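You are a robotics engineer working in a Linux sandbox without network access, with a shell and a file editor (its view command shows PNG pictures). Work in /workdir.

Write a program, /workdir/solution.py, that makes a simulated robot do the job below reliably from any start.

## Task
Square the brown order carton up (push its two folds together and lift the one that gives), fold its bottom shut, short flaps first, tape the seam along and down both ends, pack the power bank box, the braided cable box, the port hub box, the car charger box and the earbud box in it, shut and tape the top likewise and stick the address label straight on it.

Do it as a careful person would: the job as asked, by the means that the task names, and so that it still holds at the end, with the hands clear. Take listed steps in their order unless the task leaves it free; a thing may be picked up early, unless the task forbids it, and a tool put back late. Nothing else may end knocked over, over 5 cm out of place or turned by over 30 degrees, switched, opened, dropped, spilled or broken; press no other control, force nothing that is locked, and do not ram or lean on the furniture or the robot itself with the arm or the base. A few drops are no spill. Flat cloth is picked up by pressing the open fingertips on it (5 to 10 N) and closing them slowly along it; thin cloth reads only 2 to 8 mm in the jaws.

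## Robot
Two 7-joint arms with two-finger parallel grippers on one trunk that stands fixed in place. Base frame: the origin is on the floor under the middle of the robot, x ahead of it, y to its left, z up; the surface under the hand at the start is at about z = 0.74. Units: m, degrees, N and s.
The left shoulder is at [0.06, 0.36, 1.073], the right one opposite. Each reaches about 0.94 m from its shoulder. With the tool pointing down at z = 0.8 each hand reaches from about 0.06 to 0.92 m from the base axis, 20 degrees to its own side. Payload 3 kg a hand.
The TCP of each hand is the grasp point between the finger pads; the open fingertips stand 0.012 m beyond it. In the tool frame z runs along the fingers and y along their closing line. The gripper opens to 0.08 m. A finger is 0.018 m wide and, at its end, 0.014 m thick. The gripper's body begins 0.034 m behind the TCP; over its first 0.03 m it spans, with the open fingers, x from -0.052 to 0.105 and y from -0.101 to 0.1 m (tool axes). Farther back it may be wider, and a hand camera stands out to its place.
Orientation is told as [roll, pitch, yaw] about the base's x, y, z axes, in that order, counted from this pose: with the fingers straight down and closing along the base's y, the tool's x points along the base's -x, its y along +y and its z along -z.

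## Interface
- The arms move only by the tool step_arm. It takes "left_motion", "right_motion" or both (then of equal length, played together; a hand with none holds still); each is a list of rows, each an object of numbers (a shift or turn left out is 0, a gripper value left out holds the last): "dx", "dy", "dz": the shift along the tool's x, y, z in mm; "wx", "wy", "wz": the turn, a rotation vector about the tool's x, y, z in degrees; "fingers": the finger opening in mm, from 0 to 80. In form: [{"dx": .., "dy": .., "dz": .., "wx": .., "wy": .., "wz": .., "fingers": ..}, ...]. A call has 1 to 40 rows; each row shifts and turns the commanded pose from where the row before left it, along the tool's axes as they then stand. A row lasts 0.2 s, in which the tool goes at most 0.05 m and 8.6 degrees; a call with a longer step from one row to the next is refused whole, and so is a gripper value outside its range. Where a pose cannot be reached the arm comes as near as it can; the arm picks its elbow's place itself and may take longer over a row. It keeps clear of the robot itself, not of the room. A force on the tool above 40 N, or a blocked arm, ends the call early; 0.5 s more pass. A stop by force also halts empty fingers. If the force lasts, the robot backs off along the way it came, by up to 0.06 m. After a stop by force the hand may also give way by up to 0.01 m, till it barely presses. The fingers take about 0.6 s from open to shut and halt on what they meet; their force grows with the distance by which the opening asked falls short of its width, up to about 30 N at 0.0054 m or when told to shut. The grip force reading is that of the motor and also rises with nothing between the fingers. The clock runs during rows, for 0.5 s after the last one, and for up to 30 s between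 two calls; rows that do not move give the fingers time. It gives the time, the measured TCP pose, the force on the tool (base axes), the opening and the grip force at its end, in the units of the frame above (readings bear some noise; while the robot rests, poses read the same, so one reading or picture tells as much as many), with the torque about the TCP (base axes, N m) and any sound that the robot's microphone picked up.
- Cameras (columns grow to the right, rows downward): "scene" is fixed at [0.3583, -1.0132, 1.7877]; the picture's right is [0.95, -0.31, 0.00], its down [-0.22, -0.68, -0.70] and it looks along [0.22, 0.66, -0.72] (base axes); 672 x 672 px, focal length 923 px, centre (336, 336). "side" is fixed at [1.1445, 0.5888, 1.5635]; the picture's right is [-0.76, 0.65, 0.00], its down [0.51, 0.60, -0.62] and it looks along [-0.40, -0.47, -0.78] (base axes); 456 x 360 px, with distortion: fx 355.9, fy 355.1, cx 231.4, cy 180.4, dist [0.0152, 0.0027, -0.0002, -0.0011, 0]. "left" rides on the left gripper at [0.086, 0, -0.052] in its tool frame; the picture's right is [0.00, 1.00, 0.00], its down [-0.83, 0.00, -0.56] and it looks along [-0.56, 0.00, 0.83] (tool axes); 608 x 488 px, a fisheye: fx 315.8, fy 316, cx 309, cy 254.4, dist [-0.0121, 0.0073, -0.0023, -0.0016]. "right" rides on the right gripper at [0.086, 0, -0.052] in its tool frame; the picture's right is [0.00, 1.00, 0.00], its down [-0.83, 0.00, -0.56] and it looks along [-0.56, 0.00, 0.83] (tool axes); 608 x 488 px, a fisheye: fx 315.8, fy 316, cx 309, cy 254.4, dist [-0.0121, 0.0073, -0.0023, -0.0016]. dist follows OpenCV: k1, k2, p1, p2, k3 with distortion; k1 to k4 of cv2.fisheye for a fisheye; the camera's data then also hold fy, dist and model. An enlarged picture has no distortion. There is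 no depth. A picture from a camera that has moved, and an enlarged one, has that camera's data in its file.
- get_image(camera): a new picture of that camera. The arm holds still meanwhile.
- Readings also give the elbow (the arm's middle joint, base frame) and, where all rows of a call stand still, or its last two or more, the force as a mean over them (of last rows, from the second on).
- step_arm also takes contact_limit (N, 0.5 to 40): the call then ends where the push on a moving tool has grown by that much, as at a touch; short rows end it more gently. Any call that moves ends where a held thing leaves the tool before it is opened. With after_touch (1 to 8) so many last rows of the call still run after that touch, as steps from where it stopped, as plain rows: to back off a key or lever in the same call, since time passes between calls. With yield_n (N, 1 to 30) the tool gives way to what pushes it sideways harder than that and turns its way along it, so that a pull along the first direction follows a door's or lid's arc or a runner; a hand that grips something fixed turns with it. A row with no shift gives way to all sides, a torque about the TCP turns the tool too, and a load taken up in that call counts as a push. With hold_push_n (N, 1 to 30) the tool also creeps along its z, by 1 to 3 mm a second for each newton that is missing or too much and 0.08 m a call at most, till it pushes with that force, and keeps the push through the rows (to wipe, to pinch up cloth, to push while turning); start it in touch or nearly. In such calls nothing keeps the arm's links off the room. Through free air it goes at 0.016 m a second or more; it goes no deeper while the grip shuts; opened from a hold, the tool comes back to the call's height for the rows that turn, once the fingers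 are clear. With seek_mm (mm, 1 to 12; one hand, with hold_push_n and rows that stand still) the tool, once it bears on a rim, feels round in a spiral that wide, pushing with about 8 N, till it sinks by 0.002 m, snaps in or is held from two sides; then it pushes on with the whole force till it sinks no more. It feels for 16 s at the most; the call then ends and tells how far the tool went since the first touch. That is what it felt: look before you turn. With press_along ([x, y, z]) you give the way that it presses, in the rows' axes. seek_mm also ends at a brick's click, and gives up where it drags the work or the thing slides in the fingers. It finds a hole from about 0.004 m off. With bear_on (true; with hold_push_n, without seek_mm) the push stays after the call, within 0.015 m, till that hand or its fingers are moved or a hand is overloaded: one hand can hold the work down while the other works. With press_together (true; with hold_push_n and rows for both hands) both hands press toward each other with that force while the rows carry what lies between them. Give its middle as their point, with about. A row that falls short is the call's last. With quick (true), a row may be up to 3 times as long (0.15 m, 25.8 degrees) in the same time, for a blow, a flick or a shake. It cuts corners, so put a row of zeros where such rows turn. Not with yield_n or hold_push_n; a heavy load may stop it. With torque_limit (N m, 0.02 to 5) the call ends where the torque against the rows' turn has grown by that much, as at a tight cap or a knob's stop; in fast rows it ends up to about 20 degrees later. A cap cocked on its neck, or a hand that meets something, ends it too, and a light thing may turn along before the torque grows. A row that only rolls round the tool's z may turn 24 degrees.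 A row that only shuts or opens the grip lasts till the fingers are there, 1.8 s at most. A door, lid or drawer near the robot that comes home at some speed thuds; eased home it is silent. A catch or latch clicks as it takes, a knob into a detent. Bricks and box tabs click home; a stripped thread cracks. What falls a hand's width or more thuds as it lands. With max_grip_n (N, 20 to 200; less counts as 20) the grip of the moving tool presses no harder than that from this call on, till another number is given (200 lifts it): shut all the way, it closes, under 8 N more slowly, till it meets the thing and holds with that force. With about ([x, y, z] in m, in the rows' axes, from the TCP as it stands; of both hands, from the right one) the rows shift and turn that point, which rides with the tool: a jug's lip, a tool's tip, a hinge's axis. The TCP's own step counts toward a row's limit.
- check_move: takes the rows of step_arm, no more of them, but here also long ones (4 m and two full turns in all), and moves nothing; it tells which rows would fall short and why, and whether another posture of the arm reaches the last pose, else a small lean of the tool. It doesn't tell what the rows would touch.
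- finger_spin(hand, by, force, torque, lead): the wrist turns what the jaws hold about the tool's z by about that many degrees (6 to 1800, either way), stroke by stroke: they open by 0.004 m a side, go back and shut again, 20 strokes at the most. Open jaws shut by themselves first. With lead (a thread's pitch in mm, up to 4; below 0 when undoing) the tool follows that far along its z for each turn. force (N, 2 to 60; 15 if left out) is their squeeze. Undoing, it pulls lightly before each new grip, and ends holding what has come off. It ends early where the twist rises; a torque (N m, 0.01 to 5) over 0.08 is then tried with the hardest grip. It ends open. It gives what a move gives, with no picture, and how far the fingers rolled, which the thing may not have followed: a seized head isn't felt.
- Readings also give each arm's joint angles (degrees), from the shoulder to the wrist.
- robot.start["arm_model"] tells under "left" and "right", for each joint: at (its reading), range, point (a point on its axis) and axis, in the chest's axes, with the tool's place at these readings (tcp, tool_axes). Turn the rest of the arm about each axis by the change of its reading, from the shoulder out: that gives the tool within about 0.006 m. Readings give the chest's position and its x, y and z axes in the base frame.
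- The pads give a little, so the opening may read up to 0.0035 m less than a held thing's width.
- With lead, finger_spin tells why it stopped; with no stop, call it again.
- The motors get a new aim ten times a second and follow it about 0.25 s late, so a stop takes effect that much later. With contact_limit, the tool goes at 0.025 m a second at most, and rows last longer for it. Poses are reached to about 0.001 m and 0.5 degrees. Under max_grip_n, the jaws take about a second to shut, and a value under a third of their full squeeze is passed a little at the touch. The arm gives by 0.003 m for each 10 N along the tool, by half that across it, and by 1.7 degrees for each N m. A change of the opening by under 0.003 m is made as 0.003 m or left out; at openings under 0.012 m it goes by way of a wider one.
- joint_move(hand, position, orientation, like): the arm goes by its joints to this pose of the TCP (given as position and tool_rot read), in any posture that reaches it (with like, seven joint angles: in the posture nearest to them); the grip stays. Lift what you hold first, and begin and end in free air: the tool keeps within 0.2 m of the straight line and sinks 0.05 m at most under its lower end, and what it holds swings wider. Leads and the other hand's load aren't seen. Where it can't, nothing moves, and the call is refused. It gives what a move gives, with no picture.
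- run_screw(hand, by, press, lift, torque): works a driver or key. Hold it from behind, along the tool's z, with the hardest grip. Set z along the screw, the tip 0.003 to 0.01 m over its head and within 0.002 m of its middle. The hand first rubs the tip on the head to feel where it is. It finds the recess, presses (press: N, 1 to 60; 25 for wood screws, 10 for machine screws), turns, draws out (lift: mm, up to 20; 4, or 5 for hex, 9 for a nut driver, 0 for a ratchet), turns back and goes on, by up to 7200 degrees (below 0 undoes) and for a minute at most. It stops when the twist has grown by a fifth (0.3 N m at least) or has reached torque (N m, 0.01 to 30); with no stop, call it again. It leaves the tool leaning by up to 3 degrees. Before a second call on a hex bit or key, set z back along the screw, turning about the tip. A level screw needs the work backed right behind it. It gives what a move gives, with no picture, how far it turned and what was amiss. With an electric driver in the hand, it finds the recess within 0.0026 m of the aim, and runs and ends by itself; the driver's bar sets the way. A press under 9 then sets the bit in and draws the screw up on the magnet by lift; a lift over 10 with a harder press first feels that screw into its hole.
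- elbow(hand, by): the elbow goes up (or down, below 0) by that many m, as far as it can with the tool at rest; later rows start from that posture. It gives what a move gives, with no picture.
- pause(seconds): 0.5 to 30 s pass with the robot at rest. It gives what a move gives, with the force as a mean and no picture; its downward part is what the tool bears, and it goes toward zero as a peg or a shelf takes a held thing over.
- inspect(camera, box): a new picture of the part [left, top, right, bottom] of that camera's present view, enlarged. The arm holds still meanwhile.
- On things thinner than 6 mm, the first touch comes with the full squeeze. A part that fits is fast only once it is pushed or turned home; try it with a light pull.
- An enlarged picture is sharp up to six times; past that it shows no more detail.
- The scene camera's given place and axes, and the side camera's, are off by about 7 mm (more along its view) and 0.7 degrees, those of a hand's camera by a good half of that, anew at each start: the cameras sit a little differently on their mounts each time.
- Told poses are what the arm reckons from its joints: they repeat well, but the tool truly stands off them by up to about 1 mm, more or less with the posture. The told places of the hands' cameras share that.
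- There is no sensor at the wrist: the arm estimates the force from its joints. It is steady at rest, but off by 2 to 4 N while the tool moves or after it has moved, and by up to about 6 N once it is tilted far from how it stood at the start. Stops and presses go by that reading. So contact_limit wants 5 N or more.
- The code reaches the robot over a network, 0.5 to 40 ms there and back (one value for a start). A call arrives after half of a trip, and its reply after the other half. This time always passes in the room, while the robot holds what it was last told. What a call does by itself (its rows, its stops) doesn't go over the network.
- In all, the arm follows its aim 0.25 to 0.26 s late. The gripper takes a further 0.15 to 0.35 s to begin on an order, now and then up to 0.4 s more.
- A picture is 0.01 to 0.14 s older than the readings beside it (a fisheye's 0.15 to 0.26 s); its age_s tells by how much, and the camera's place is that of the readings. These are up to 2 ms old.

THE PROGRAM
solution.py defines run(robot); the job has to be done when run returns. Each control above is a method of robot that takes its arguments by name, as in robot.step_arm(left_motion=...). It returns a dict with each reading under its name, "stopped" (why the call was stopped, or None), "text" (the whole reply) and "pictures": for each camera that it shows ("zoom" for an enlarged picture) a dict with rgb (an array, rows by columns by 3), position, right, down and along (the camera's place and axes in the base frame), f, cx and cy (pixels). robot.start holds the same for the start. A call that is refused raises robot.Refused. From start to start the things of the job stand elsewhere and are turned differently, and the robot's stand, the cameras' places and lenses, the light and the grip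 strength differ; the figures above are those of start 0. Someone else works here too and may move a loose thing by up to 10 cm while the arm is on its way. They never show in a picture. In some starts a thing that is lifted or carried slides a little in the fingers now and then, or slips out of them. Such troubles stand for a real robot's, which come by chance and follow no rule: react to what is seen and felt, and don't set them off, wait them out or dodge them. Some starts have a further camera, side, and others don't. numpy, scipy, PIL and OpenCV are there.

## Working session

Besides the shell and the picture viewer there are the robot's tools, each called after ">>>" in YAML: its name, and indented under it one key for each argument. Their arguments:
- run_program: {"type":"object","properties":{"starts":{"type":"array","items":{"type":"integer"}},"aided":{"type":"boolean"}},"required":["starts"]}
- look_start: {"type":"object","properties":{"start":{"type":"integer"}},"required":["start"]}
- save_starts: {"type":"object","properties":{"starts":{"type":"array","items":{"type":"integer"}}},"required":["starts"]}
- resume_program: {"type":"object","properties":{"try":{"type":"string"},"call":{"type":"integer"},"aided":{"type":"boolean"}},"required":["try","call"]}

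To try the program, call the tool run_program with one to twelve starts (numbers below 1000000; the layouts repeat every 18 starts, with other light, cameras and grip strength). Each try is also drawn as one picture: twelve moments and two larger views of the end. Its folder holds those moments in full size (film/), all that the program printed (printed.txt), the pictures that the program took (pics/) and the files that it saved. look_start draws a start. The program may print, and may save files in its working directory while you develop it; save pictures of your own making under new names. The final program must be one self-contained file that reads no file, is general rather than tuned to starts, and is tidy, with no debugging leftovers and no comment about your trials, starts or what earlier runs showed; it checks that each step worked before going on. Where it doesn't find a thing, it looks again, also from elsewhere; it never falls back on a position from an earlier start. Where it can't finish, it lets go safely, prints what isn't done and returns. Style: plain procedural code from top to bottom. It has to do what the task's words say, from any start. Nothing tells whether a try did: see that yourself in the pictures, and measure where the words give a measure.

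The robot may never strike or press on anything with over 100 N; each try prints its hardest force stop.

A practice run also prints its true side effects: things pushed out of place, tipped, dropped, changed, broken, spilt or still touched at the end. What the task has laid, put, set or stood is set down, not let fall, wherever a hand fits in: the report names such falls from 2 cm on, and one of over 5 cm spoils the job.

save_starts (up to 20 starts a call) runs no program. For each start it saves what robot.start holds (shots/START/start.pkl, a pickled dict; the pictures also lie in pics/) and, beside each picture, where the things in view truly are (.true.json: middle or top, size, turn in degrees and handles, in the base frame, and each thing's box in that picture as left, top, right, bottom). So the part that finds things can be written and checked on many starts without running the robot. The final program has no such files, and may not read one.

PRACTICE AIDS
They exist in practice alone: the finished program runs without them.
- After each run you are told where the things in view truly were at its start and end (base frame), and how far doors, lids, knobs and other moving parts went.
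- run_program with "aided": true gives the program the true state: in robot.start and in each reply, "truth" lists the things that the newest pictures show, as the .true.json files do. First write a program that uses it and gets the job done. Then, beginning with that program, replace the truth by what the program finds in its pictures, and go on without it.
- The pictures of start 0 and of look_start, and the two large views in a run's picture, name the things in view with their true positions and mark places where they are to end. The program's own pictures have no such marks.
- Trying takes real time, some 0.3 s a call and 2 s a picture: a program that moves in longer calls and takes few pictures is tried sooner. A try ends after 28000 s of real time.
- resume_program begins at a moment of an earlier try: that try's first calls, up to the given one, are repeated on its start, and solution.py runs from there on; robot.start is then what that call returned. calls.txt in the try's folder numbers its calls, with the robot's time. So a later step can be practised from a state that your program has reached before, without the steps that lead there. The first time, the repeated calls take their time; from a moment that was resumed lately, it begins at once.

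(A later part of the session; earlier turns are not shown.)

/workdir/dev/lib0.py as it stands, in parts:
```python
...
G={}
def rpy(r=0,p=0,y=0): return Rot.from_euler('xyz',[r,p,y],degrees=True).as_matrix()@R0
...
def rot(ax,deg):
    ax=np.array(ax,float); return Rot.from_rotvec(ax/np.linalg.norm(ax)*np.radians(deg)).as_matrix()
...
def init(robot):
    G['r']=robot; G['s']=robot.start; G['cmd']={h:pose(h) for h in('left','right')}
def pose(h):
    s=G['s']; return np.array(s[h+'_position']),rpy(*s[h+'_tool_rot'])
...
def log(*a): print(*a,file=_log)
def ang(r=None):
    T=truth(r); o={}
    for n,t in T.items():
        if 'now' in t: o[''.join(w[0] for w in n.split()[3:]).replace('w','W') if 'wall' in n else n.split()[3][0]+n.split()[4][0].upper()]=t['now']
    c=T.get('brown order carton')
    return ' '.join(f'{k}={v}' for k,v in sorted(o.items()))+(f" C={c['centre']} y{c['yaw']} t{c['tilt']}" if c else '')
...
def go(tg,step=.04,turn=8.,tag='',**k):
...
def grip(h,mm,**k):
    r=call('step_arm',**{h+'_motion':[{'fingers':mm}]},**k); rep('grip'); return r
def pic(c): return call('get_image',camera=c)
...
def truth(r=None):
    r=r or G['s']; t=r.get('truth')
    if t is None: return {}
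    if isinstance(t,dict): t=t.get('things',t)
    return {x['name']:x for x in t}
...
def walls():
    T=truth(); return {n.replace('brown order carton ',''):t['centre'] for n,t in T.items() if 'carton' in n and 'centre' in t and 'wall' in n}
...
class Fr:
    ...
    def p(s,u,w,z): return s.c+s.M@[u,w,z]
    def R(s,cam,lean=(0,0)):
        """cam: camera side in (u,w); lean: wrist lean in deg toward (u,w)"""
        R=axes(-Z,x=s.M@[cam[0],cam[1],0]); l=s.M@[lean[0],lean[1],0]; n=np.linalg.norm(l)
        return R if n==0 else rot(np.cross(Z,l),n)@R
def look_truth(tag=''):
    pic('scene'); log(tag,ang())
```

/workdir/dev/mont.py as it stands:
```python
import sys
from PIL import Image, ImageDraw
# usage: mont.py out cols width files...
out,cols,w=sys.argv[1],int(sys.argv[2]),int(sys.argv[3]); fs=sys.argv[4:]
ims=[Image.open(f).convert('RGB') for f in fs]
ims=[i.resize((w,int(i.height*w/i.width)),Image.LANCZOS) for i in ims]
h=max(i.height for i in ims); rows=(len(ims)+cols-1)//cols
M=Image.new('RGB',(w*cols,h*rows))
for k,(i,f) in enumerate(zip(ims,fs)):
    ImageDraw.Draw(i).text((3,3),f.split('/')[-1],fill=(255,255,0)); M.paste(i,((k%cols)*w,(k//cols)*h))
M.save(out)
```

```bash
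cd /workdir; ls; ls dev runs; cat dev/lib0.py; cat dev/e1.py; cat dev/e_open.py
```

```text
dev
pics
runs
shots
solution.py
start0
v
dev:
__pycache__
cam.py
e1.py
e_open.py
kin.py
last.sh
lib0.py
mont.py

runs:
002_start11
003_start11
004_start11
005_start11
006_start11
007_start11
008_start11
009_start11
010_start11
011_start11
012_start11
013_start11
014_start11
015_start11
016_start11
017_start11
018_start11
019_start11
020_start11
021_start11
022_start11
023_start11
024_start11
025_start11
026_start11
import numpy as np, cv2, json, pickle
from scipy.spatial.transform import Rotation as Rot, Slerp
R0=np.diag([-1.,1,-1])
np.set_printoptions(precision=4,suppress=True,linewidth=200)
G={}
def rpy(r=0,p=0,y=0): return Rot.from_euler('xyz',[r,p,y],degrees=True).as_matrix()@R0
def to_rpy(R): return Rot.from_matrix(R@R0).as_euler('xyz',degrees=True)
def rot(ax,deg):
    ax=np.array(ax,float); return Rot.from_rotvec(ax/np.linalg.norm(ax)*np.radians(deg)).as_matrix()
def axes(z,y=None,x=None):
    z=np.array(z,float); z/=np.linalg.norm(z)
    if y is not None:
        y=np.array(y,float); y=y-z*(y@z); y/=np.linalg.norm(y); x=np.cross(y,z)
    else:
        x=np.array(x,float); x=x-z*(x@z); x/=np.linalg.norm(x); y=np.cross(z,x)
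    return np.column_stack([x,y,z])
def init(robot):
    G['r']=robot; G['s']=robot.start; G['cmd']={h:pose(h) for h in('left','right')}
def pose(h):
    s=G['s']; return np.array(s[h+'_position']),rpy(*s[h+'_tool_rot'])
_log=open('log.txt','a',buffering=1) if __name__!='__main__' else None
def log(*a): print(*a,file=_log)
def ang(r=None):
    T=truth(r); o={}
    for n,t in T.items():
        if 'now' in t: o[''.join(w[0] for w in n.split()[3:]).replace('w','W') if 'wall' in n else n.split()[3][0]+n.split()[4][0].upper()]=t['now']
    c=T.get('brown order carton')
    return ' '.join(f'{k}={v}' for k,v in sorted(o.items()))+(f" C={c['centre']} y{c['yaw']} t{c['tilt']}" if c else '')
def rep(tag=''):
    s=G['s']; print=log
    print(f"#{G.get('n',0)} [{tag}] t={s['t']} stop={str(s['stopped'])[:90]}",ang())
    for h in G.get('hands',('left','right')):
        print('   ',h[0],s[h+'_position'],s[h+'_tool_rot'],'F',s[h+'_ft_force'],'w',s[h+'_width'],s[h+'_gripper_force'],*(['q',[int(x) for x in s[h+'_joint angles']]] if G.get('q') else []))
    extra=[l for l in s['text'].split('\n') if not l.startswith(('left_','right_','t:','chest')) and 'joints allow' not in l and not l.startswith('stopped in')]
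    if extra: print('    ',extra)
def _old():
    s=G['s']
    print(f"[{tag}] t={s['t']} stop={s['stopped']}")
    for h in('left','right'):
        print('   ',h[0],s[h+'_position'],s[h+'_tool_rot'],'F',s[h+'_ft_force'],'M',s[h+'_moment'],'w',s[h+'_width'],s[h+'_gripper_force'],'q',s[h+'_joint angles'])
    extra=[l for l in s['text'].split('\n') if not l.startswith(('left_','right_','t:','chest'))]
    if extra: print('    ',extra)
def call(name,**k):
    r=getattr(G['r'],name)(**k); G['n']=G.get('n',0)+1
    if 'left_position' in r: G['s']=r
    elif 'truth' in r: G['s']={**G['s'],'truth':r['truth']}
    return r
def row(p0,Ra,p1,Rb):
    d=Ra.T@(p1-p0)*1000; w=np.degrees(Rot.from_matrix(Ra.T@Rb).as_rotvec())
    return dict(dx=float(d[0]),dy=float(d[1]),dz=float(d[2]),wx=float(w[0]),wy=float(w[1]),wz=float(w[2]))
def path(tg,step=.04,turn=8.):
    """tg: {hand:[(p,R,fingers)...]} equal lengths."""
    cur={h:G['cmd'][h] for h in tg}; rows={h:[] for h in tg}
    for i in range(len(next(iter(tg.values())))):
        n=1; nx={}
        for h in tg:
            w=tg[h][i]; p=cur[h][0] if w[0] is None else np.array(w[0],float); R=cur[h][1] if w[1] is None else w[1]
            nx[h]=(p,R)
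            n=max(n,int(np.ceil(np.linalg.norm(p-cur[h][0])/step-1e-6)),int(np.ceil(np.degrees(Rot.from_matrix(cur[h][1].T@R).magnitude())/turn-1e-6)))
        for h in tg:
            p0,Ra=cur[h]; p1,Rb=nx[h]; rv=Rot.from_matrix(Ra.T@Rb).as_rotvec(); w=tg[h][i]
            pp,RR=p0,Ra
            for k in range(1,n+1):
                q=p0+(p1-p0)*k/n; S=Ra@Rot.from_rotvec(rv*k/n).as_matrix()
                r=row(pp,RR,q,S)
                if len(w)>2 and w[2] is not None: r['fingers']=float(w[2])
                rows[h].append(r); pp,RR=q,S
            cur[h]=nx[h]
    return rows,cur
def go(tg,step=.04,turn=8.,tag='',**k):
    tg={h:(v if isinstance(v,list) else [v]) for h,v in tg.items()}
    rows,end=path(tg,step,turn); n=len(next(iter(rows.values())))
    for i in range(0,n,40):
        r=call('step_arm',**{h+'_motion':rows[h][i:i+40] for h in rows},**k)
        if r['stopped']: break
    for h in tg: G['cmd'][h]=pose(h) if (r['stopped'] or 'out of reach' in r['text'] or 'hold_push_n' in k or 'yield_n' in k) else end[h]
    if r['stopped']:
        for h in('left','right'): G['cmd'][h]=pose(h)
    rep(tag); return r
def grip(h,mm,**k):
    r=call('step_arm',**{h+'_motion':[{'fingers':mm}]},**k); rep('grip'); return r
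def pic(c): return call('get_image',camera=c)
def zoom(c,box): return call('inspect',camera=c,box=list(box))
def truth(r=None):
    r=r or G['s']; t=r.get('truth')
    if t is None: return {}
    if isinstance(t,dict): t=t.get('things',t)
    return {x['name']:x for x in t}
def ptruth(r=None,only='carton'):
    for n,t in truth(r).items():
        if only in n:
            print('     T',n.replace('brown order carton','C'),{k:v for k,v in t.items() if k not in('name','box','moves','shut_open','handles')})
def look(h,c,t,up=(1,0,0)):
    c=np.array(c,float); a=np.array(t)-c; a/=np.linalg.norm(a)
    d=np.array(up,float); d-=a*(d@a); d/=np.linalg.norm(d); r=np.cross(d,a)
    Rc=np.column_stack([r,d,a]); Ct=np.column_stack([[0,1,0],[-.828,0,-.561],[-.561,0,.828]])
    R=Rot.from_matrix(Rc@Ct.T).as_matrix()
    return c-R@np.array([.086,0,-.052]),R
def gunR(pitch,beta=90):
    """columns u,v,w(tool z) of the gun with forward f; pitch>0 = nose down/forward"""
    b=np.radians(beta); f=np.array([np.cos(b),-np.sin(b),0]); n=np.array([0,0,1.]); p=np.radians(pitch)
    f,n=f*np.cos(p)-n*np.sin(p),n*np.cos(p)+f*np.sin(p)
    u=.643*f-.766*n; v=-.766*f-.643*n
    return Rot.from_matrix(np.column_stack([u,v,np.cross(n,f)])).as_matrix()
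def jmove(h,p,R,like=None):
    k={} if like is None else {'like':[float(x) for x in like]}
    r=call('joint_move',hand=h,position=[float(x) for x in p],orientation=[float(x) for x in to_rpy(R)],**k); G['cmd'][h]=(np.array(p,float),R); rep('jm'); return r
def zoomat(c,P,half=.1):
    import sys; sys.path.insert(0,'/workdir/dev'); import cam
    k=G.setdefault('cams',{}).get(c) or G['r'].start['pictures'].get(c)
    if c in('left','right') or k is None: k=pic(c)['pictures'][c]
    G['cams'][c]=k
    u,v=cam.project(k,P); d=k['f']*half/np.linalg.norm(np.array(P)-k['position']); H,W=k['rgb'].shape[:2]
    return zoom(c,[int(max(0,u-d)),int(max(0,v-d)),int(min(W,u+d)),int(min(H,v+d))])
def walls():
    T=truth(); return {n.replace('brown order carton ',''):t['centre'] for n,t in T.items() if 'carton' in n and 'centre' in t and 'wall' in n}
Z=np.array([0,0,1.])
class Fr:
    def __init__(s,c,beta=45):
        b=np.radians(beta); s.c=np.array([c[0],c[1],0.]); s.u=np.array([np.cos(b),-np.sin(b),0]); s.w=np.cross(Z,s.u); s.M=np.column_stack([s.u,s.w,Z])
    def p(s,u,w,z): return s.c+s.M@[u,w,z]
    def R(s,cam,lean=(0,0)):
        """cam: camera side in (u,w); lean: wrist lean in deg toward (u,w)"""
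        R=axes(-Z,x=s.M@[cam[0],cam[1],0]); l=s.M@[lean[0],lean[1],0]; n=np.linalg.norm(l)
        return R if n==0 else rot(np.cross(Z,l),n)@R
def look_truth(tag=''):
    pic('scene'); log(tag,ang())
def run(robot):
    init(robot); G['hands']=[]
    F=Fr((.671,0),70)
    def P(s,phi,r,tilt=15):
        a=np.radians(phi); n=np.array([np.cos(a),np.sin(a)]); t=np.array([-np.sin(a),np.cos(a)])
        c=np.array([.13,.93])+r*t+n*.004
        R=F.R((0,-1),(s*tilt,0)); k=np.clip(np.cos(a+np.radians(tilt))*4,-1,1)
        return F.p(s*c[0],.02,c[1])+R@[0,0,-.012]+s*k*.014*(R[:,1]*np.sign(R[:,1]@F.u)),R
    def both(xs,ys): return {'left':[P(-1,*x) for x in xs],'right':[P(1,*x) for x in ys]}
    L=(50,.06,25)
    go(both([L],[L]),step=.01)
    for top,t in ((95,0),(95,0),(95,30),(95,90),(135,0),(135,30),(160,0)):
        go({'right':[P(1,70,.06,10),P(1,90,.055,5),P(1,top,.05,0)]},step=.01)
        while t>0: call('pause',seconds=30); t-=30
        look_truth('HOLD')
        go({'right':[P(1,90,.055,5),P(1,30,.06,25)]},step=.01); look_truth('REST')
        call('pause',seconds=10); look_truth('REST10')
def run(robot):
    init(robot); G['q']=1
    RL,RR=rpy(0,0,-90),rpy(0,0,90)
    go({'left':[([.73,.24,.85],RL,60),([.73,.238,.77],RL)],'right':[([.73,-.24,.85],RR,60),([.73,-.238,.77],RR)]},tag='a')
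    zl=zr=.7535
    go({'left':([.73,.233,zl],RL),'right':([.73,-.233,zr],RR)},step=.01)
    def both(a,d,sh=0,ro=0,th=0):
        ar,r=np.radians(a),np.radians(ro)
        B=np.array([.73,-.04-sh,.7437]); A=B+.26*np.array([0,np.cos(r),np.sin(r)]); C=B+.18*np.array([0,-np.cos(ar-r),np.sin(ar-r)])
        u=(C-A)/np.linalg.norm(C-A); R=rot([1,0,0],-th)
        o=.004*np.sin(ar/2)
        return {'left':(A+(d-o)*u*[1,1,ro>0]+R@[0,.009,.0098],R@RL),'right':(C-(d-o)*u*[1,1,ro>0]+[0,-.009,.0035],RR)}
    def seq(xs,**k):
        w=[both(*x) for x in xs]; go({h:[x[h] for x in w] for h in w[0]},**k)
    seq(((2,.017),(6,.017),(12,.012),(20,.007),(30,.005),(40,.004)),step=.006)
    seq(((42,.004,.08),(55,.004,.10,3,20),(70,.004,.10,8,30),(80,.004,.1,12,35),(90,.004,.1,16,40),(100,.004,.1,20,45),(110,.004,.1,25,50),(120,.004,.1,30,52)),step=.01,turn=3)
    seq(((110,.002,.1,25,50),(100,.002,.1,20,45),(90,.002,.1,14,40),(80,.002,.1,9,35),(70,.002,.1,5,28),(60,.002,.1,2,20),(50,0,.1,1,15),(38,-.01,.1,1,10)),step=.01,turn=3)
    pl,pr=pose('left')[0],pose('right')[0]
    go({'left':[(pl+[0,.01,.05],RL),([.6,.15,1.0],RL)],'right':[(pr+[0,-.02,.03],RR),([.65,-.35,1.05],RR)]})
    pic('scene'); log(ang(),walls())
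    RH=rot([0,1,0],-90)@RL
    go({'left':([.53,-.052,.868],RH,50)})
    pic('scene'); pic('left')
    go({'left':([.608,-.052,.868],RH,50)},step=.02)
    grip('left',0); pic('scene')
    go({'left':([.608,-.052,.90],RH)},step=.01)
    go({'left':([.608,-.0,.97],RH)},step=.02); pic('scene')
    go({'left':([.70,.05,1.04],rot([0,1,0],-45)@RL)},step=.02,turn=5); pic('scene')
    go({'left':([.80,.05,1.04],RL)},step=.02,turn=5); pic('scene'); log(ang(),walls())
    go({'left':([.80,.05,1.001],RL)},step=.01); pic('scene'); log(ang(),walls())
```

View /workdir/start0/pics/000_scene.png

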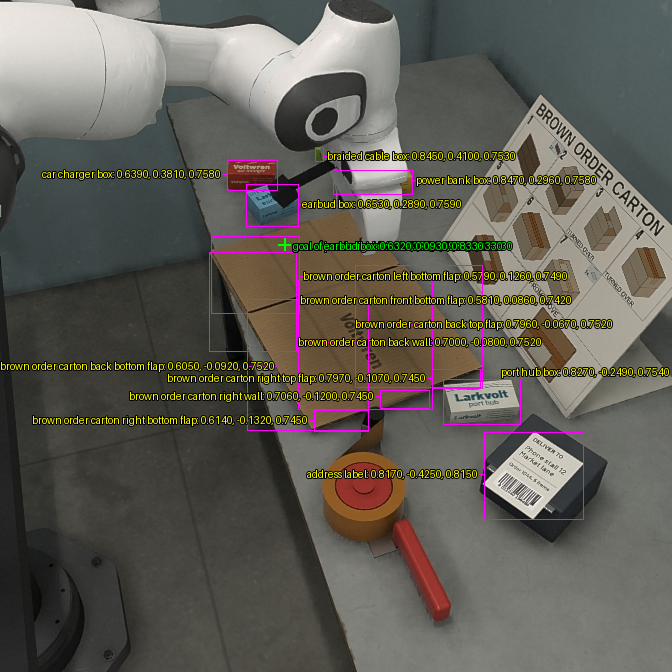

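```bash
cd /workdir; cat dev/last.sh; cat dev/kin.py; cat dev/cam.py
cat > dev/e1.py <<'E'
def run(robot):
    init(robot); G['q']=1
    RL,RR=rpy(0,0,-90),rpy(0,0,90)
    go({'left':[([.73,.24,.85],RL,60),([.73,.238,.77],RL)],'right':[([.73,-.24,.85],RR,60),([.73,-.238,.77],RR)]},tag='a')
    zl=zr=.7535
    go({'left':([.73,.233,zl],RL),'right':([.73,-.233,zr],RR)},step=.01)
    def both(a,d,sh=0,ro=0,th=0):
        ar,r=np.radians(a),np.radians(ro)
        B=np.array([.73,-.04-sh,.7437]); A=B+.26*np.array([0,np.cos(r),np.sin(r)]); C=B+.18*np.array([0,-np.cos(ar-r),np.sin(ar-r)])
        u=(C-A)/np.linalg.norm(C-A); R=rot([1,0,0],-th)
        o=.004*np.sin(ar/2)
        return {'left':(A+(d-o)*u*[1,1,ro>0]+R@[0,.009,.0098],R@RL),'right':(C-(d-o)*u*[1,1,ro>0]+[0,-.009,.0035],RR)}
    def seq(xs,**k):
        w=[both(*x) for x in xs]; go({h:[x[h] for x in w] for h in w[0]},**k); look_truth('   ')
    seq(((2,.017),(6,.017),(12,.012),(20,.007),(30,.005),(40,.004)),step=.006)
    seq(((42,.004,.08),(55,.004,.10,3,20),(70,.004,.10,8,30),(80,.004,.1,12,35),(90,.004,.1,16,40),(100,.004,.1,20,45),(110,.004,.1,25,50),(120,.004,.1,30,52)),step=.01,turn=3)
    seq(((127,.004,.1,33,54),(133,.004,.1,35,55)),step=.01,turn=3)
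    seq(((120,.002,.1,30,52),(110,.002,.1,25,50),(100,.002,.1,20,45)),step=.01,turn=3)
    seq(((95,.002,.1,10,40),(90,.002,.1,2,35),(85,.0,.1,0,30)),step=.01,turn=3)
    seq(((70,-.01,.1,0,30),),step=.01,turn=3)
    pl,pr=pose('left')[0],pose('right')[0]
    go({'left':[(pl+[0,.02,.05],None),([.6,.2,1.05],RL)],'right':[(pr+[0,-.02,.03],RR),([.65,-.35,1.05],RR)]})
    pic('scene'); log(ang(),walls())
E
cat dev/lib0.py dev/e1.py > solution.py
```

```text
R=$(ls -d /workdir/runs/* | tail -1)
if [ "$1" = p ]; then shift; N=${1:-6}; python3 /workdir/dev/mont.py /workdir/v/a.png ${2:-3} ${3:-500} $(ls $R/pics/*.png | grep -v /000_ | tail -$N); else cat $R/log.txt; fi
import numpy as np, pickle
from scipy.spatial.transform import Rotation as Rot
ST=pickle.load(open('/workdir/shots/11/start.pkl','rb'))
CH=np.array(ST['chest position'])
def rodr(a,t):
    K=np.array([[0,-a[2],a[1]],[a[2],0,-a[0]],[-a[1],a[0],0]]); return np.eye(3)+np.sin(t)*K+(1-np.cos(t))*K@K
ARM={h:{k:np.array(v,float) for k,v in m.items()} for h,m in ST['arm_model'].items()}
for m in ARM.values(): m['axis']/=np.linalg.norm(m['axis'],axis=1)[:,None]
def fk(h,q):
    m=ARM[h]; R=np.eye(3); t=np.zeros(3); P=[];A=[]
    for i in range(7):
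        P.append(R@m['point'][i]+t+CH); A.append(R@m['axis'][i])
        S=rodr(m['axis'][i],np.radians(q[i]-m['at'][i])); t=t+R@(m['point'][i]-S@m['point'][i]); R=R@S
    return R@m['tcp']+t+CH, R@m['tool_axes'].T, np.array(P), np.array(A)
def ik(h,p,R,q0,it=60,center=.0,margin=3):
    m=ARM[h]; lo,hi=m['range'].T; q=np.array(q0,float)
    for k in range(it):
        x,S,P,A=fk(h,q); e=np.r_[p-x,.3*Rot.from_matrix(R@S.T).as_rotvec()]
        J=np.r_[np.cross(A,x-P).T,.3*A.T]
        free=np.ones(7,bool)
        for _ in range(3):
            Jf=J*free; Ji=Jf.T@np.linalg.inv(Jf@Jf.T+1e-4*np.eye(6)); d=Ji@e
            if center and k<it-10:
                z=-center*((2*q-lo-hi)/(hi-lo))**3*free; d=d+z-Ji@(Jf@z)
            n=q+np.degrees(d); bad=free&(((n<lo+margin)&(d<0)&(q<=lo+margin+1e-6))|((n>hi-margin)&(d>0)&(q>=hi-margin-1e-6)))
            if not bad.any(): break
            free&=~bad
        d*=min(1,.4/(abs(d).max()+1e-9)); q=np.clip(q+np.degrees(d),lo+margin,hi-margin)
        if np.linalg.norm(e)<2e-4 and not(center and k<it-10): break
    return q,np.linalg.norm(e)
def sols(h,p,R,n=20,seed=0):
    lo,hi=ARM[h]['range'].T; rg=np.random.default_rng(seed); out=[]
    for _ in range(n):
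        q0=lo+(hi-lo)*(.15+.7*rg.random(7)); q0[0]*=.5; q0[2]*=.5; q0[1]=abs(q0[1])*.5
        q,e=ik(h,p,R,q0,60,.3)
        if e<1e-3 and all(abs(q-o).max()>25 for o in out): out.append(q)
    return sorted(out,key=lambda q:-np.minimum(q-lo,hi-q).min())
import numpy as np, cv2, json
def load(png):
    c=json.load(open(png.replace('.png','.json'))); c['rgb']=cv2.imread(png)[:,:,::-1].copy(); return c
def basis(c):
    M=np.column_stack([c['right'],c['down'],c['along']]).astype(float); u,_,v=np.linalg.svd(M); return u@v
def project(c,P):
    P=np.asarray(P,float); q=(P-np.array(c['position']))@basis(c); m=c.get('model')
    if m=='fisheye':
        r=np.hypot(q[...,0],q[...,1])+1e-12; t=np.arctan2(r,q[...,2]); k=c['dist']; t2=t*t
        s=t*(1+t2*(k[0]+t2*(k[1]+t2*(k[2]+t2*k[3]))))/r; x,y=q[...,0]*s,q[...,1]*s
    else:
        x,y=q[...,0]/q[...,2],q[...,1]/q[...,2]
        if m:
            k=c['dist']; r2=x*x+y*y; s=1+r2*(k[0]+r2*(k[1]+r2*k[4]))
            x,y=x*s+2*k[2]*x*y+k[3]*(r2+2*x*x),y*s+k[2]*(r2+2*y*y)+2*k[3]*x*y
    return np.stack([c['cx']+c['f']*x,c['cy']+c.get('fy',c['f'])*y],-1)
def ray(c,uv):
    uv=np.asarray(uv,float); x=(uv[...,0]-c['cx'])/c['f']; y=(uv[...,1]-c['cy'])/c.get('fy',c['f']); m=c.get('model')
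    if m=='fisheye':
        d=np.hypot(x,y)+1e-12; t=d.copy(); k=c['dist']
        for _ in range(8):
            t2=t*t; t=d/(1+t2*(k[0]+t2*(k[1]+t2*(k[2]+t2*k[3]))))
        q=np.stack([x/d*np.sin(t),y/d*np.sin(t),np.cos(t)],-1)
    else: q=np.stack([x,y,np.ones_like(x)],-1)
    q=q@basis(c).T; return q/np.linalg.norm(q,axis=-1,keepdims=True)
def onz(c,uv,z):
    r=ray(c,uv); p=np.array(c['position']); return p+r*((z-p[2])/r[...,2])[...,None]
def ortho(c,x0,x1,y0,y1,z,res):
    X,Y=np.meshgrid(np.arange(x1,x0,-res),np.arange(y1,y0,-res),indexing='ij')
    uv=project(c,np.stack([X,Y,np.full_like(X,z)],-1)).astype(np.float32)
    return cv2.remap(c['rgb'],uv[...,0]-.5,uv[...,1]-.5,cv2.INTER_LINEAR)
```

>>> run_program:
  starts: [11]
  aided: true

```text
start 11: the program ran to its end; ended at 28 s after 16 calls; force stops 0; side effects: none; picture: runs/027_start11/film.png
truly, at the start (base frame, m): brown order carton middle [0.73, 0.09, 0.742], turned -90.0 degrees; power bank box middle [0.825, 0.285, 0.758], turned 1.0 degrees; brown order carton inside top [0.685, 0.09, 0.833], turned -90.0 degrees; braided cable box middle [0.83, 0.372, 0.753], turned -1.0 degrees; port hub box middle [0.81, -0.28, 0.754], turned 1.0 degrees; car charger box middle [0.68, 0.372, 0.758], turned -2.0 degrees; earbud box middle [0.685, 0.285, 0.759], turned 2.0 degrees; address label middle [0.815, -0.405, 0.815], turned -90.0 degrees; brown order carton left bottom flap middle [0.638, 0.13, 0.749], turned to 0.0 degrees (shut 90.0, open 0.0); brown order carton back bottom flap middle [0.634, -0.09, 0.752], turned to 0.0 degrees (shut 90.0, open 0.0); brown order carton right bottom flap middle [0.638, -0.13, 0.745], turned to -0.0 degrees (shut 90.0, open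 0.0); brown order carton front bottom flap middle [0.634, 0.09, 0.742], turned to 0.0 degrees (shut 90.0, open 0.0); brown order carton back wall middle [0.73, -0.09, 0.752], turned to 178.0 degrees (shut 90.0, open 0.0); brown order carton left wall middle [0.73, 0.13, 0.749], turned to 2.0 degrees (shut 90.0, open 0.0); brown order carton back top flap middle [0.826, -0.09, 0.752], turned to 0.0 degrees (shut 90.0, open 0.0); red tape gun middle [0.646, -0.416, 0.769], turned 92.0 degrees
truly, at the end (base frame, m): brown order carton middle [0.73, -0.021, 0.742], turned -90.0 degrees; power bank box middle [0.825, 0.285, 0.758], turned 1.0 degrees; brown order carton inside top [0.685, -0.021, 0.833], turned -90.0 degrees; braided cable box middle [0.83, 0.372, 0.753], turned -1.0 degrees; port hub box middle [0.81, -0.28, 0.754], turned 1.0 degrees; car charger box middle [0.68, 0.372, 0.758], turned -2.0 degrees; earbud box middle [0.681, 0.299, 0.759], turned 16.0 degrees; address label middle [0.815, -0.405, 0.815], turned -90.0 degrees; brown order carton left bottom flap middle [0.637, 0.065, 0.822], turned to 0.0 degrees (shut 90.0, open 0.0); brown order carton right bottom flap middle [0.637, -0.198, 0.82], turned to -0.0 degrees (shut 90.0, open 0.0); brown order carton back bottom flap middle [0.633, -0.112, 0.901], turned to 0.1 degrees (shut 90.0, open 0.0); red tape gun middle [0.646, -0.416, 0.769], turned 92.0 degrees; brown order carton right wall middle [0.73, -0.198, 0.82], turned to 59.6 degrees (shut 90.0, open 0.0); brown order carton back wall middle [0.73, -0.112, 0.901], turned to 120.4 degrees (shut 90.0, open 0.0); brown order carton left wall middle [0.73, 0.065, 0.822], turned to 59.6 degrees (shut 90.0, open 0.0); brown order carton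 right top flap middle [0.822, -0.198, 0.82], turned to -0.0 degrees (shut 90.0, open 0.0)
truly, parts that move: brown order carton left bottom flap turns from 90 (shut) to 0 (open) degrees: 0 at the start, 0 to 0 on the way, 0 at the end; brown order carton back bottom flap turns from 90 (shut) to 0 (open) degrees: 0 at the start, 0 to 0.1 on the way, 0.1 at the end; brown order carton right bottom flap turns from 90 (shut) to 0 (open) degrees: -0 at the start, -0 to -0 on the way, -0 at the end; brown order carton front bottom flap turns from 90 (shut) to 0 (open) degrees: 0 at the start, 0 to 0.1 on the way, 0 at the end; brown order carton back wall turns from 90 (shut) to 0 (open) degrees: 178 at the start, 45 to 178 on the way, 120.4 at the end; brown order carton left wall turns from 90 (shut) to 0 (open) degrees: 2 at the start, 2 to 135 on the way, 59.6 at the end; brown order carton back top flap turns from 90 (shut) to 0 (open) degrees: 0 at the start, 0 to 0.1 on the way, 0.1 at the end; brown order carton left top flap turns from 90 (shut) to 0 (open) degrees: 0 at the start, 0 to 0 on the way, 0 at the end
```

```bash
cd /workdir; sh dev/last.sh; sh dev/last.sh p 7 4 400
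```

```text
#1 [a] t=3.7 stop=None bB=0.0 bT=0.0 bW=178.0 lB=0.0 lT=0.0 lW=2.0 rB=-0.0 C=[0.73, 0.09, 0.742] y-90.0 t0
    l [0.7298, 0.2374, 0.7694] [-0.1, 0.0, -89.9] F [0.5, 1.2, 0.2] w 0.0601 0.0 q [2, 48, 9, 93, -10, 39, -73]
    r [0.7301, -0.2383, 0.7697] [0.1, -0.2, 90.0] F [-1.8, -0.5, 0.7] w 0.0601 0.0 q [3, 47, 7, 93, -8, 39, -74]
#2 [] t=4.8 stop=None bB=0.0 bT=0.0 bW=178.0 fT=0.0 lB=0.0 lT=0.0 lW=2.0 rB=-0.0 C=[0.73, 0.09, 0.742] y-90.0 t0
    l [0.7301, 0.2334, 0.7525] [0.0, 0.0, -89.9] F [-0.4, 1.2, 0.8] w 0.0601 0.0 q [2, 50, 8, 92, -11, 38, -72]
    r [0.7296, -0.2332, 0.753] [0.1, -0.2, 90.0] F [0.1, 0.5, 0.3] w 0.0601 0.1 q [4, 50, 7, 92, -8, 37, -74]
#3 [] t=10.9 stop=None bT=0.0 bW=139.6 fB=0.0 fT=0.0 lB=0.0 lT=0.0 lW=40.4 rB=-0.0 C=[0.73, 0.09, 0.742] y-90.0 t0
    l [0.7298, 0.2303, 0.7521] [-0.1, 0.2, -89.9] F [0.4, 6.4, -0.6] w 0.0601 0.2 q [3, 50, 8, 92, -11, 38, -72]
    r [0.7305, -0.1879, 0.8637] [0.2, 0.2, 89.9] F [0.2, -5.3, 3.5] w 0.0601 0.0 q [6, 39, 9, 92, -7, 48, -70]
    bB=0.0 bT=0.0 bW=139.6 fB=0.0 fT=0.0 lB=0.0 lT=0.0 lW=40.4 rB=-0.0
#5 [] t=17.6 stop=None bB=0.0 bT=0.0 bW=58.2 fB=0.1 fT=0.0 lB=0.0 lT=0.0 lW=121.8 rB=-0.0
    l [0.7295, 0.099, 0.872] [-0.2, -52.0, -89.9] F [0.0, 4.7, -1.5] w 0.0601 0.2 q [-27, 57, 50, 95, 18, 36, -100]
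    r [0.7299, -0.1486, 0.927] [0.1, 0.1, 89.9] F [0.0, -1.3, 1.2] w 0.0601 0.0 q [8, 36, 10, 88, -7, 56, -68]
    bB=0.0 bT=0.0 bW=58.2 fT=0.0 lB=0.0 lT=0.0 lW=121.8 rB=-0.0 rW=121.8
#7 [] t=18.9 stop=None bB=0.0 bT=0.0 bW=45.0 fT=0.0 lB=0.0 lT=0.0 lW=135.0 rB=-0.0 rW=135.0
    l [0.7297, 0.0872, 0.8898] [0.0, -54.8, -90.1] F [-0.4, 6.7, -2.5] w 0.0601 0.2 q [-28, 58, 52, 95, 19, 37, -101]
    r [0.7303, -0.1242, 0.9258] [0.1, 0.1, 89.9] F [-0.2, -2.8, 1.5] w 0.0601 0.0 q [10, 37, 11, 86, -8, 57, -66]
    bB=0.0 bT=0.0 bW=45.0 lB=0.0 lT=0.0 lW=135.0 rB=-0.0 rT=-0.0 rW=135.0
#9 [] t=21.3 stop=None bB=0.0 bT=0.0 bW=78.9 lB=0.0 lT=0.0 lW=101.1 rB=-0.0 rT=-0.0 rW=101.1
    l [0.7307, 0.1194, 0.8325] [-0.2, -45.0, -89.9] F [0.9, 4.2, 0.1] w 0.0601 0.2 q [-24, 57, 44, 94, 14, 35, -98]
    r [0.73, -0.1807, 0.925] [0.1, 0.0, 90.0] F [-1.6, 0.1, 1.9] w 0.0601 0.0 q [6, 34, 10, 91, -7, 54, -70]
    bB=0.0 bT=0.0 bW=78.9 fT=0.0 lB=0.0 lT=0.0 lW=101.1 rB=-0.0 C=[0.73, -0.018, 0.785] y-90.0 t20
#11 [] t=24.0 stop=None bB=0.1 bT=0.1 bW=91.2 fT=0.0 lB=0.0 lT=0.0 lW=88.8 rB=-0.0 C=[0.73, -0.021, 0.742] y-90.0 t0
    l [0.7319, 0.1335, 0.7552] [0.0, -30.4, -90.0] F [-1.3, -1.1, 15.5] w 0.0598 0.1 q [-12, 59, 31, 90, 6, 32, -90]
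    r [0.7299, -0.1671, 0.9278] [0.1, 0.0, 90.0] F [-0.2, 0.3, -1.0] w 0.0601 0.1 q [7, 35, 11, 90, -7, 55, -69]
    bB=0.1 bT=0.1 bW=91.2 fB=0.0 fT=0.0 lB=0.0 lT=0.0 lW=88.8 rB=-0.0
#13 [] t=25.8 stop=None bB=0.1 bT=0.1 bW=109.0 fB=0.0 fT=0.0 lB=0.0 lT=0.0 lW=71.0 rB=-0.0
    l [0.731, 0.1363, 0.7551] [0.0, -30.4, -90.0] F [0.9, -10.0, 15.3] w 0.0598 0.0 q [-12, 59, 31, 90, 6, 32, -91]
    r [0.7293, -0.2219, 0.9171] [0.1, 0.0, 90.0] F [-0.6, 0.6, 1.7] w 0.0601 0.1 q [4, 33, 8, 94, -5, 52, -74]
    bB=0.1 bT=0.1 bW=109.0 fT=0.0 lB=0.0 lT=0.0 lW=71.0 rB=-0.0 C=[0.73, -0.021, 0.742] y-90.0 t0
#15 [] t=28.4 stop=None bB=0.1 bT=0.1 bW=120.4 lB=0.0 lW=59.6 rB=-0.0 C=[0.73, -0.021, 0.742] y-90.0 t0
    l [0.5998, 0.2004, 1.0492] [0.3, 0.1, -89.8] F [-0.5, 1.3, -1.4] w 0.0601 0.0 q [-13, 4, 30, 117, -2, 58, -71]
    r [0.6497, -0.3503, 1.051] [0.1, 0.0, 89.9] F [-0.9, -0.8, 1.9] w 0.0601 0.0 q [-5, 8, 6, 111, -1, 60, -88]
bB=0.1 bT=0.1 bW=120.4 lB=0.0 lT=0.0 lW=59.6 rB=-0.0 {'back wall': [0.73, -0.112, 0.901], 'left wall': [0.73, 0.065, 0.822]}
```

View /workdir/v/a.png

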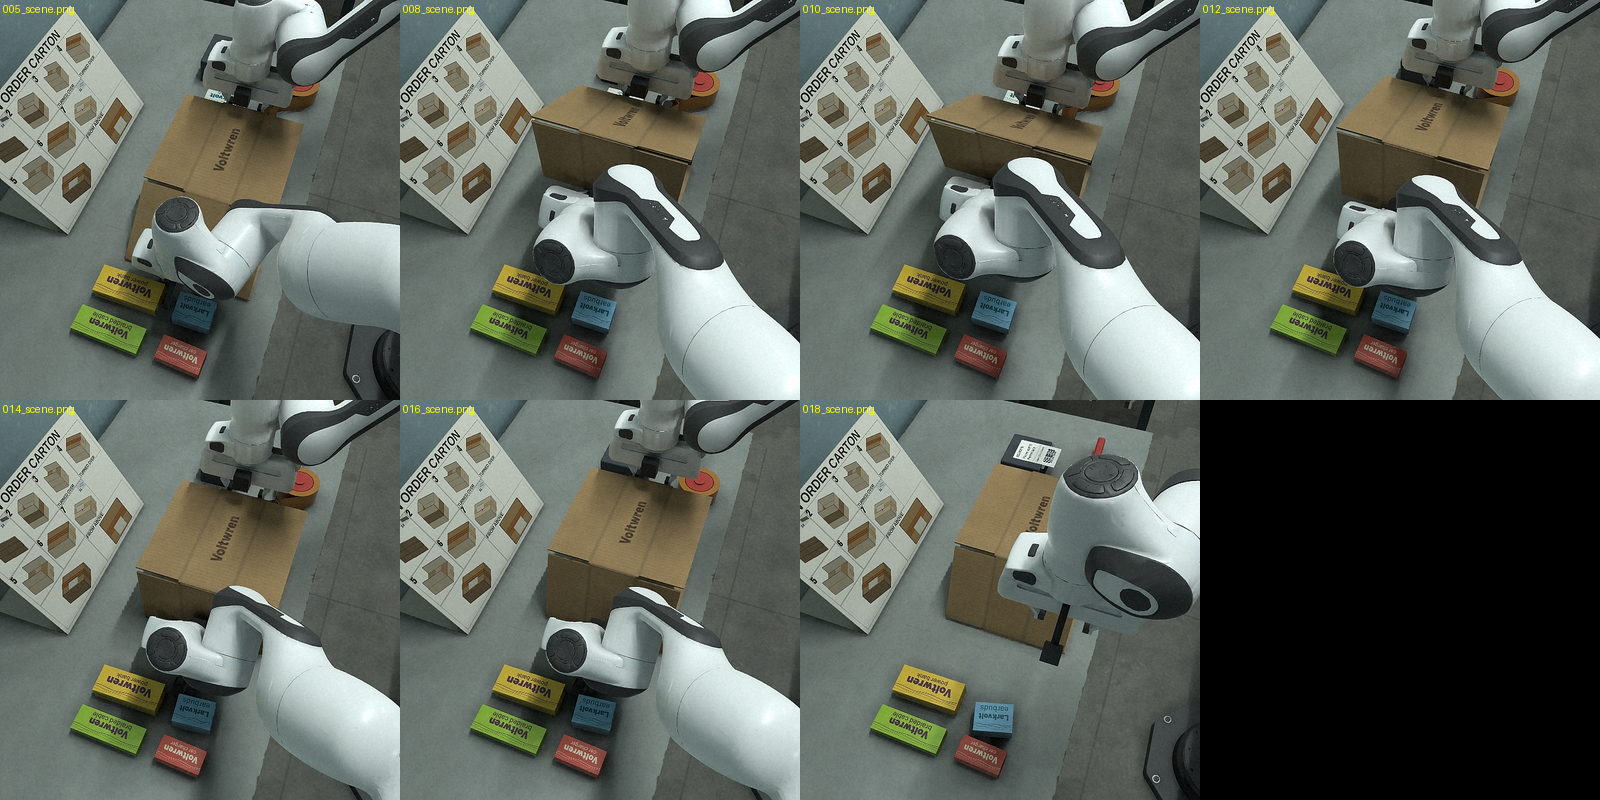

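```bash
cd /workdir; cat >> dev/lib0.py <<'E'
def at(X,R,pt): return np.array(X,float)-R@np.array(pt,float)
def carton(tag='C'):
    pic('scene'); T=truth(); W={n.split()[3]:np.array(t['centre']) for n,t in T.items() if 'carton' in n and 'wall' in n}
    log(tag,ang(),{k:v.round(3).tolist() for k,v in W.items()})
E
cat > dev/e1.py <<'E'
def run(robot):
    init(robot); G['q']=1
    RL=rpy(0,0,-90); RH=rot([0,1,0],-90)@RL
    F=Fr((.675,0),45)
    go({'left':([.53,.05,1.0],rot([0,1,0],-45)@RL,50)})
    go({'left':([.53,-.052,.901],RH,50)})
    go({'left':([.611,-.052,.901],RH,50)},step=.02)
    grip('left',0); carton()
    go({'left':([.611,-.052,.93],RH)},step=.01)
    go({'left':([.611,-.0,.98],RH)},step=.02)
    go({'left':([.68,.05,1.05],rot([0,1,0],-45)@RL)},step=.02,turn=5)
    go({'left':([.72,.08,1.05],RL)},step=.02,turn=5); carton()
    R=F.R((-1,0))
    go({'left':(F.p(-.06,.092,1.04),R)},step=.02,turn=5); carton()
    go({'left':(F.p(-.06,.092,1.001),R)},step=.01); carton()
    go({'right':(F.p(.05,-.09,1.07),F.R((1,0),(20,0)),60)}); carton()
E
cat dev/lib0.py dev/e1.py > solution.py
```

```text
(no output)
```

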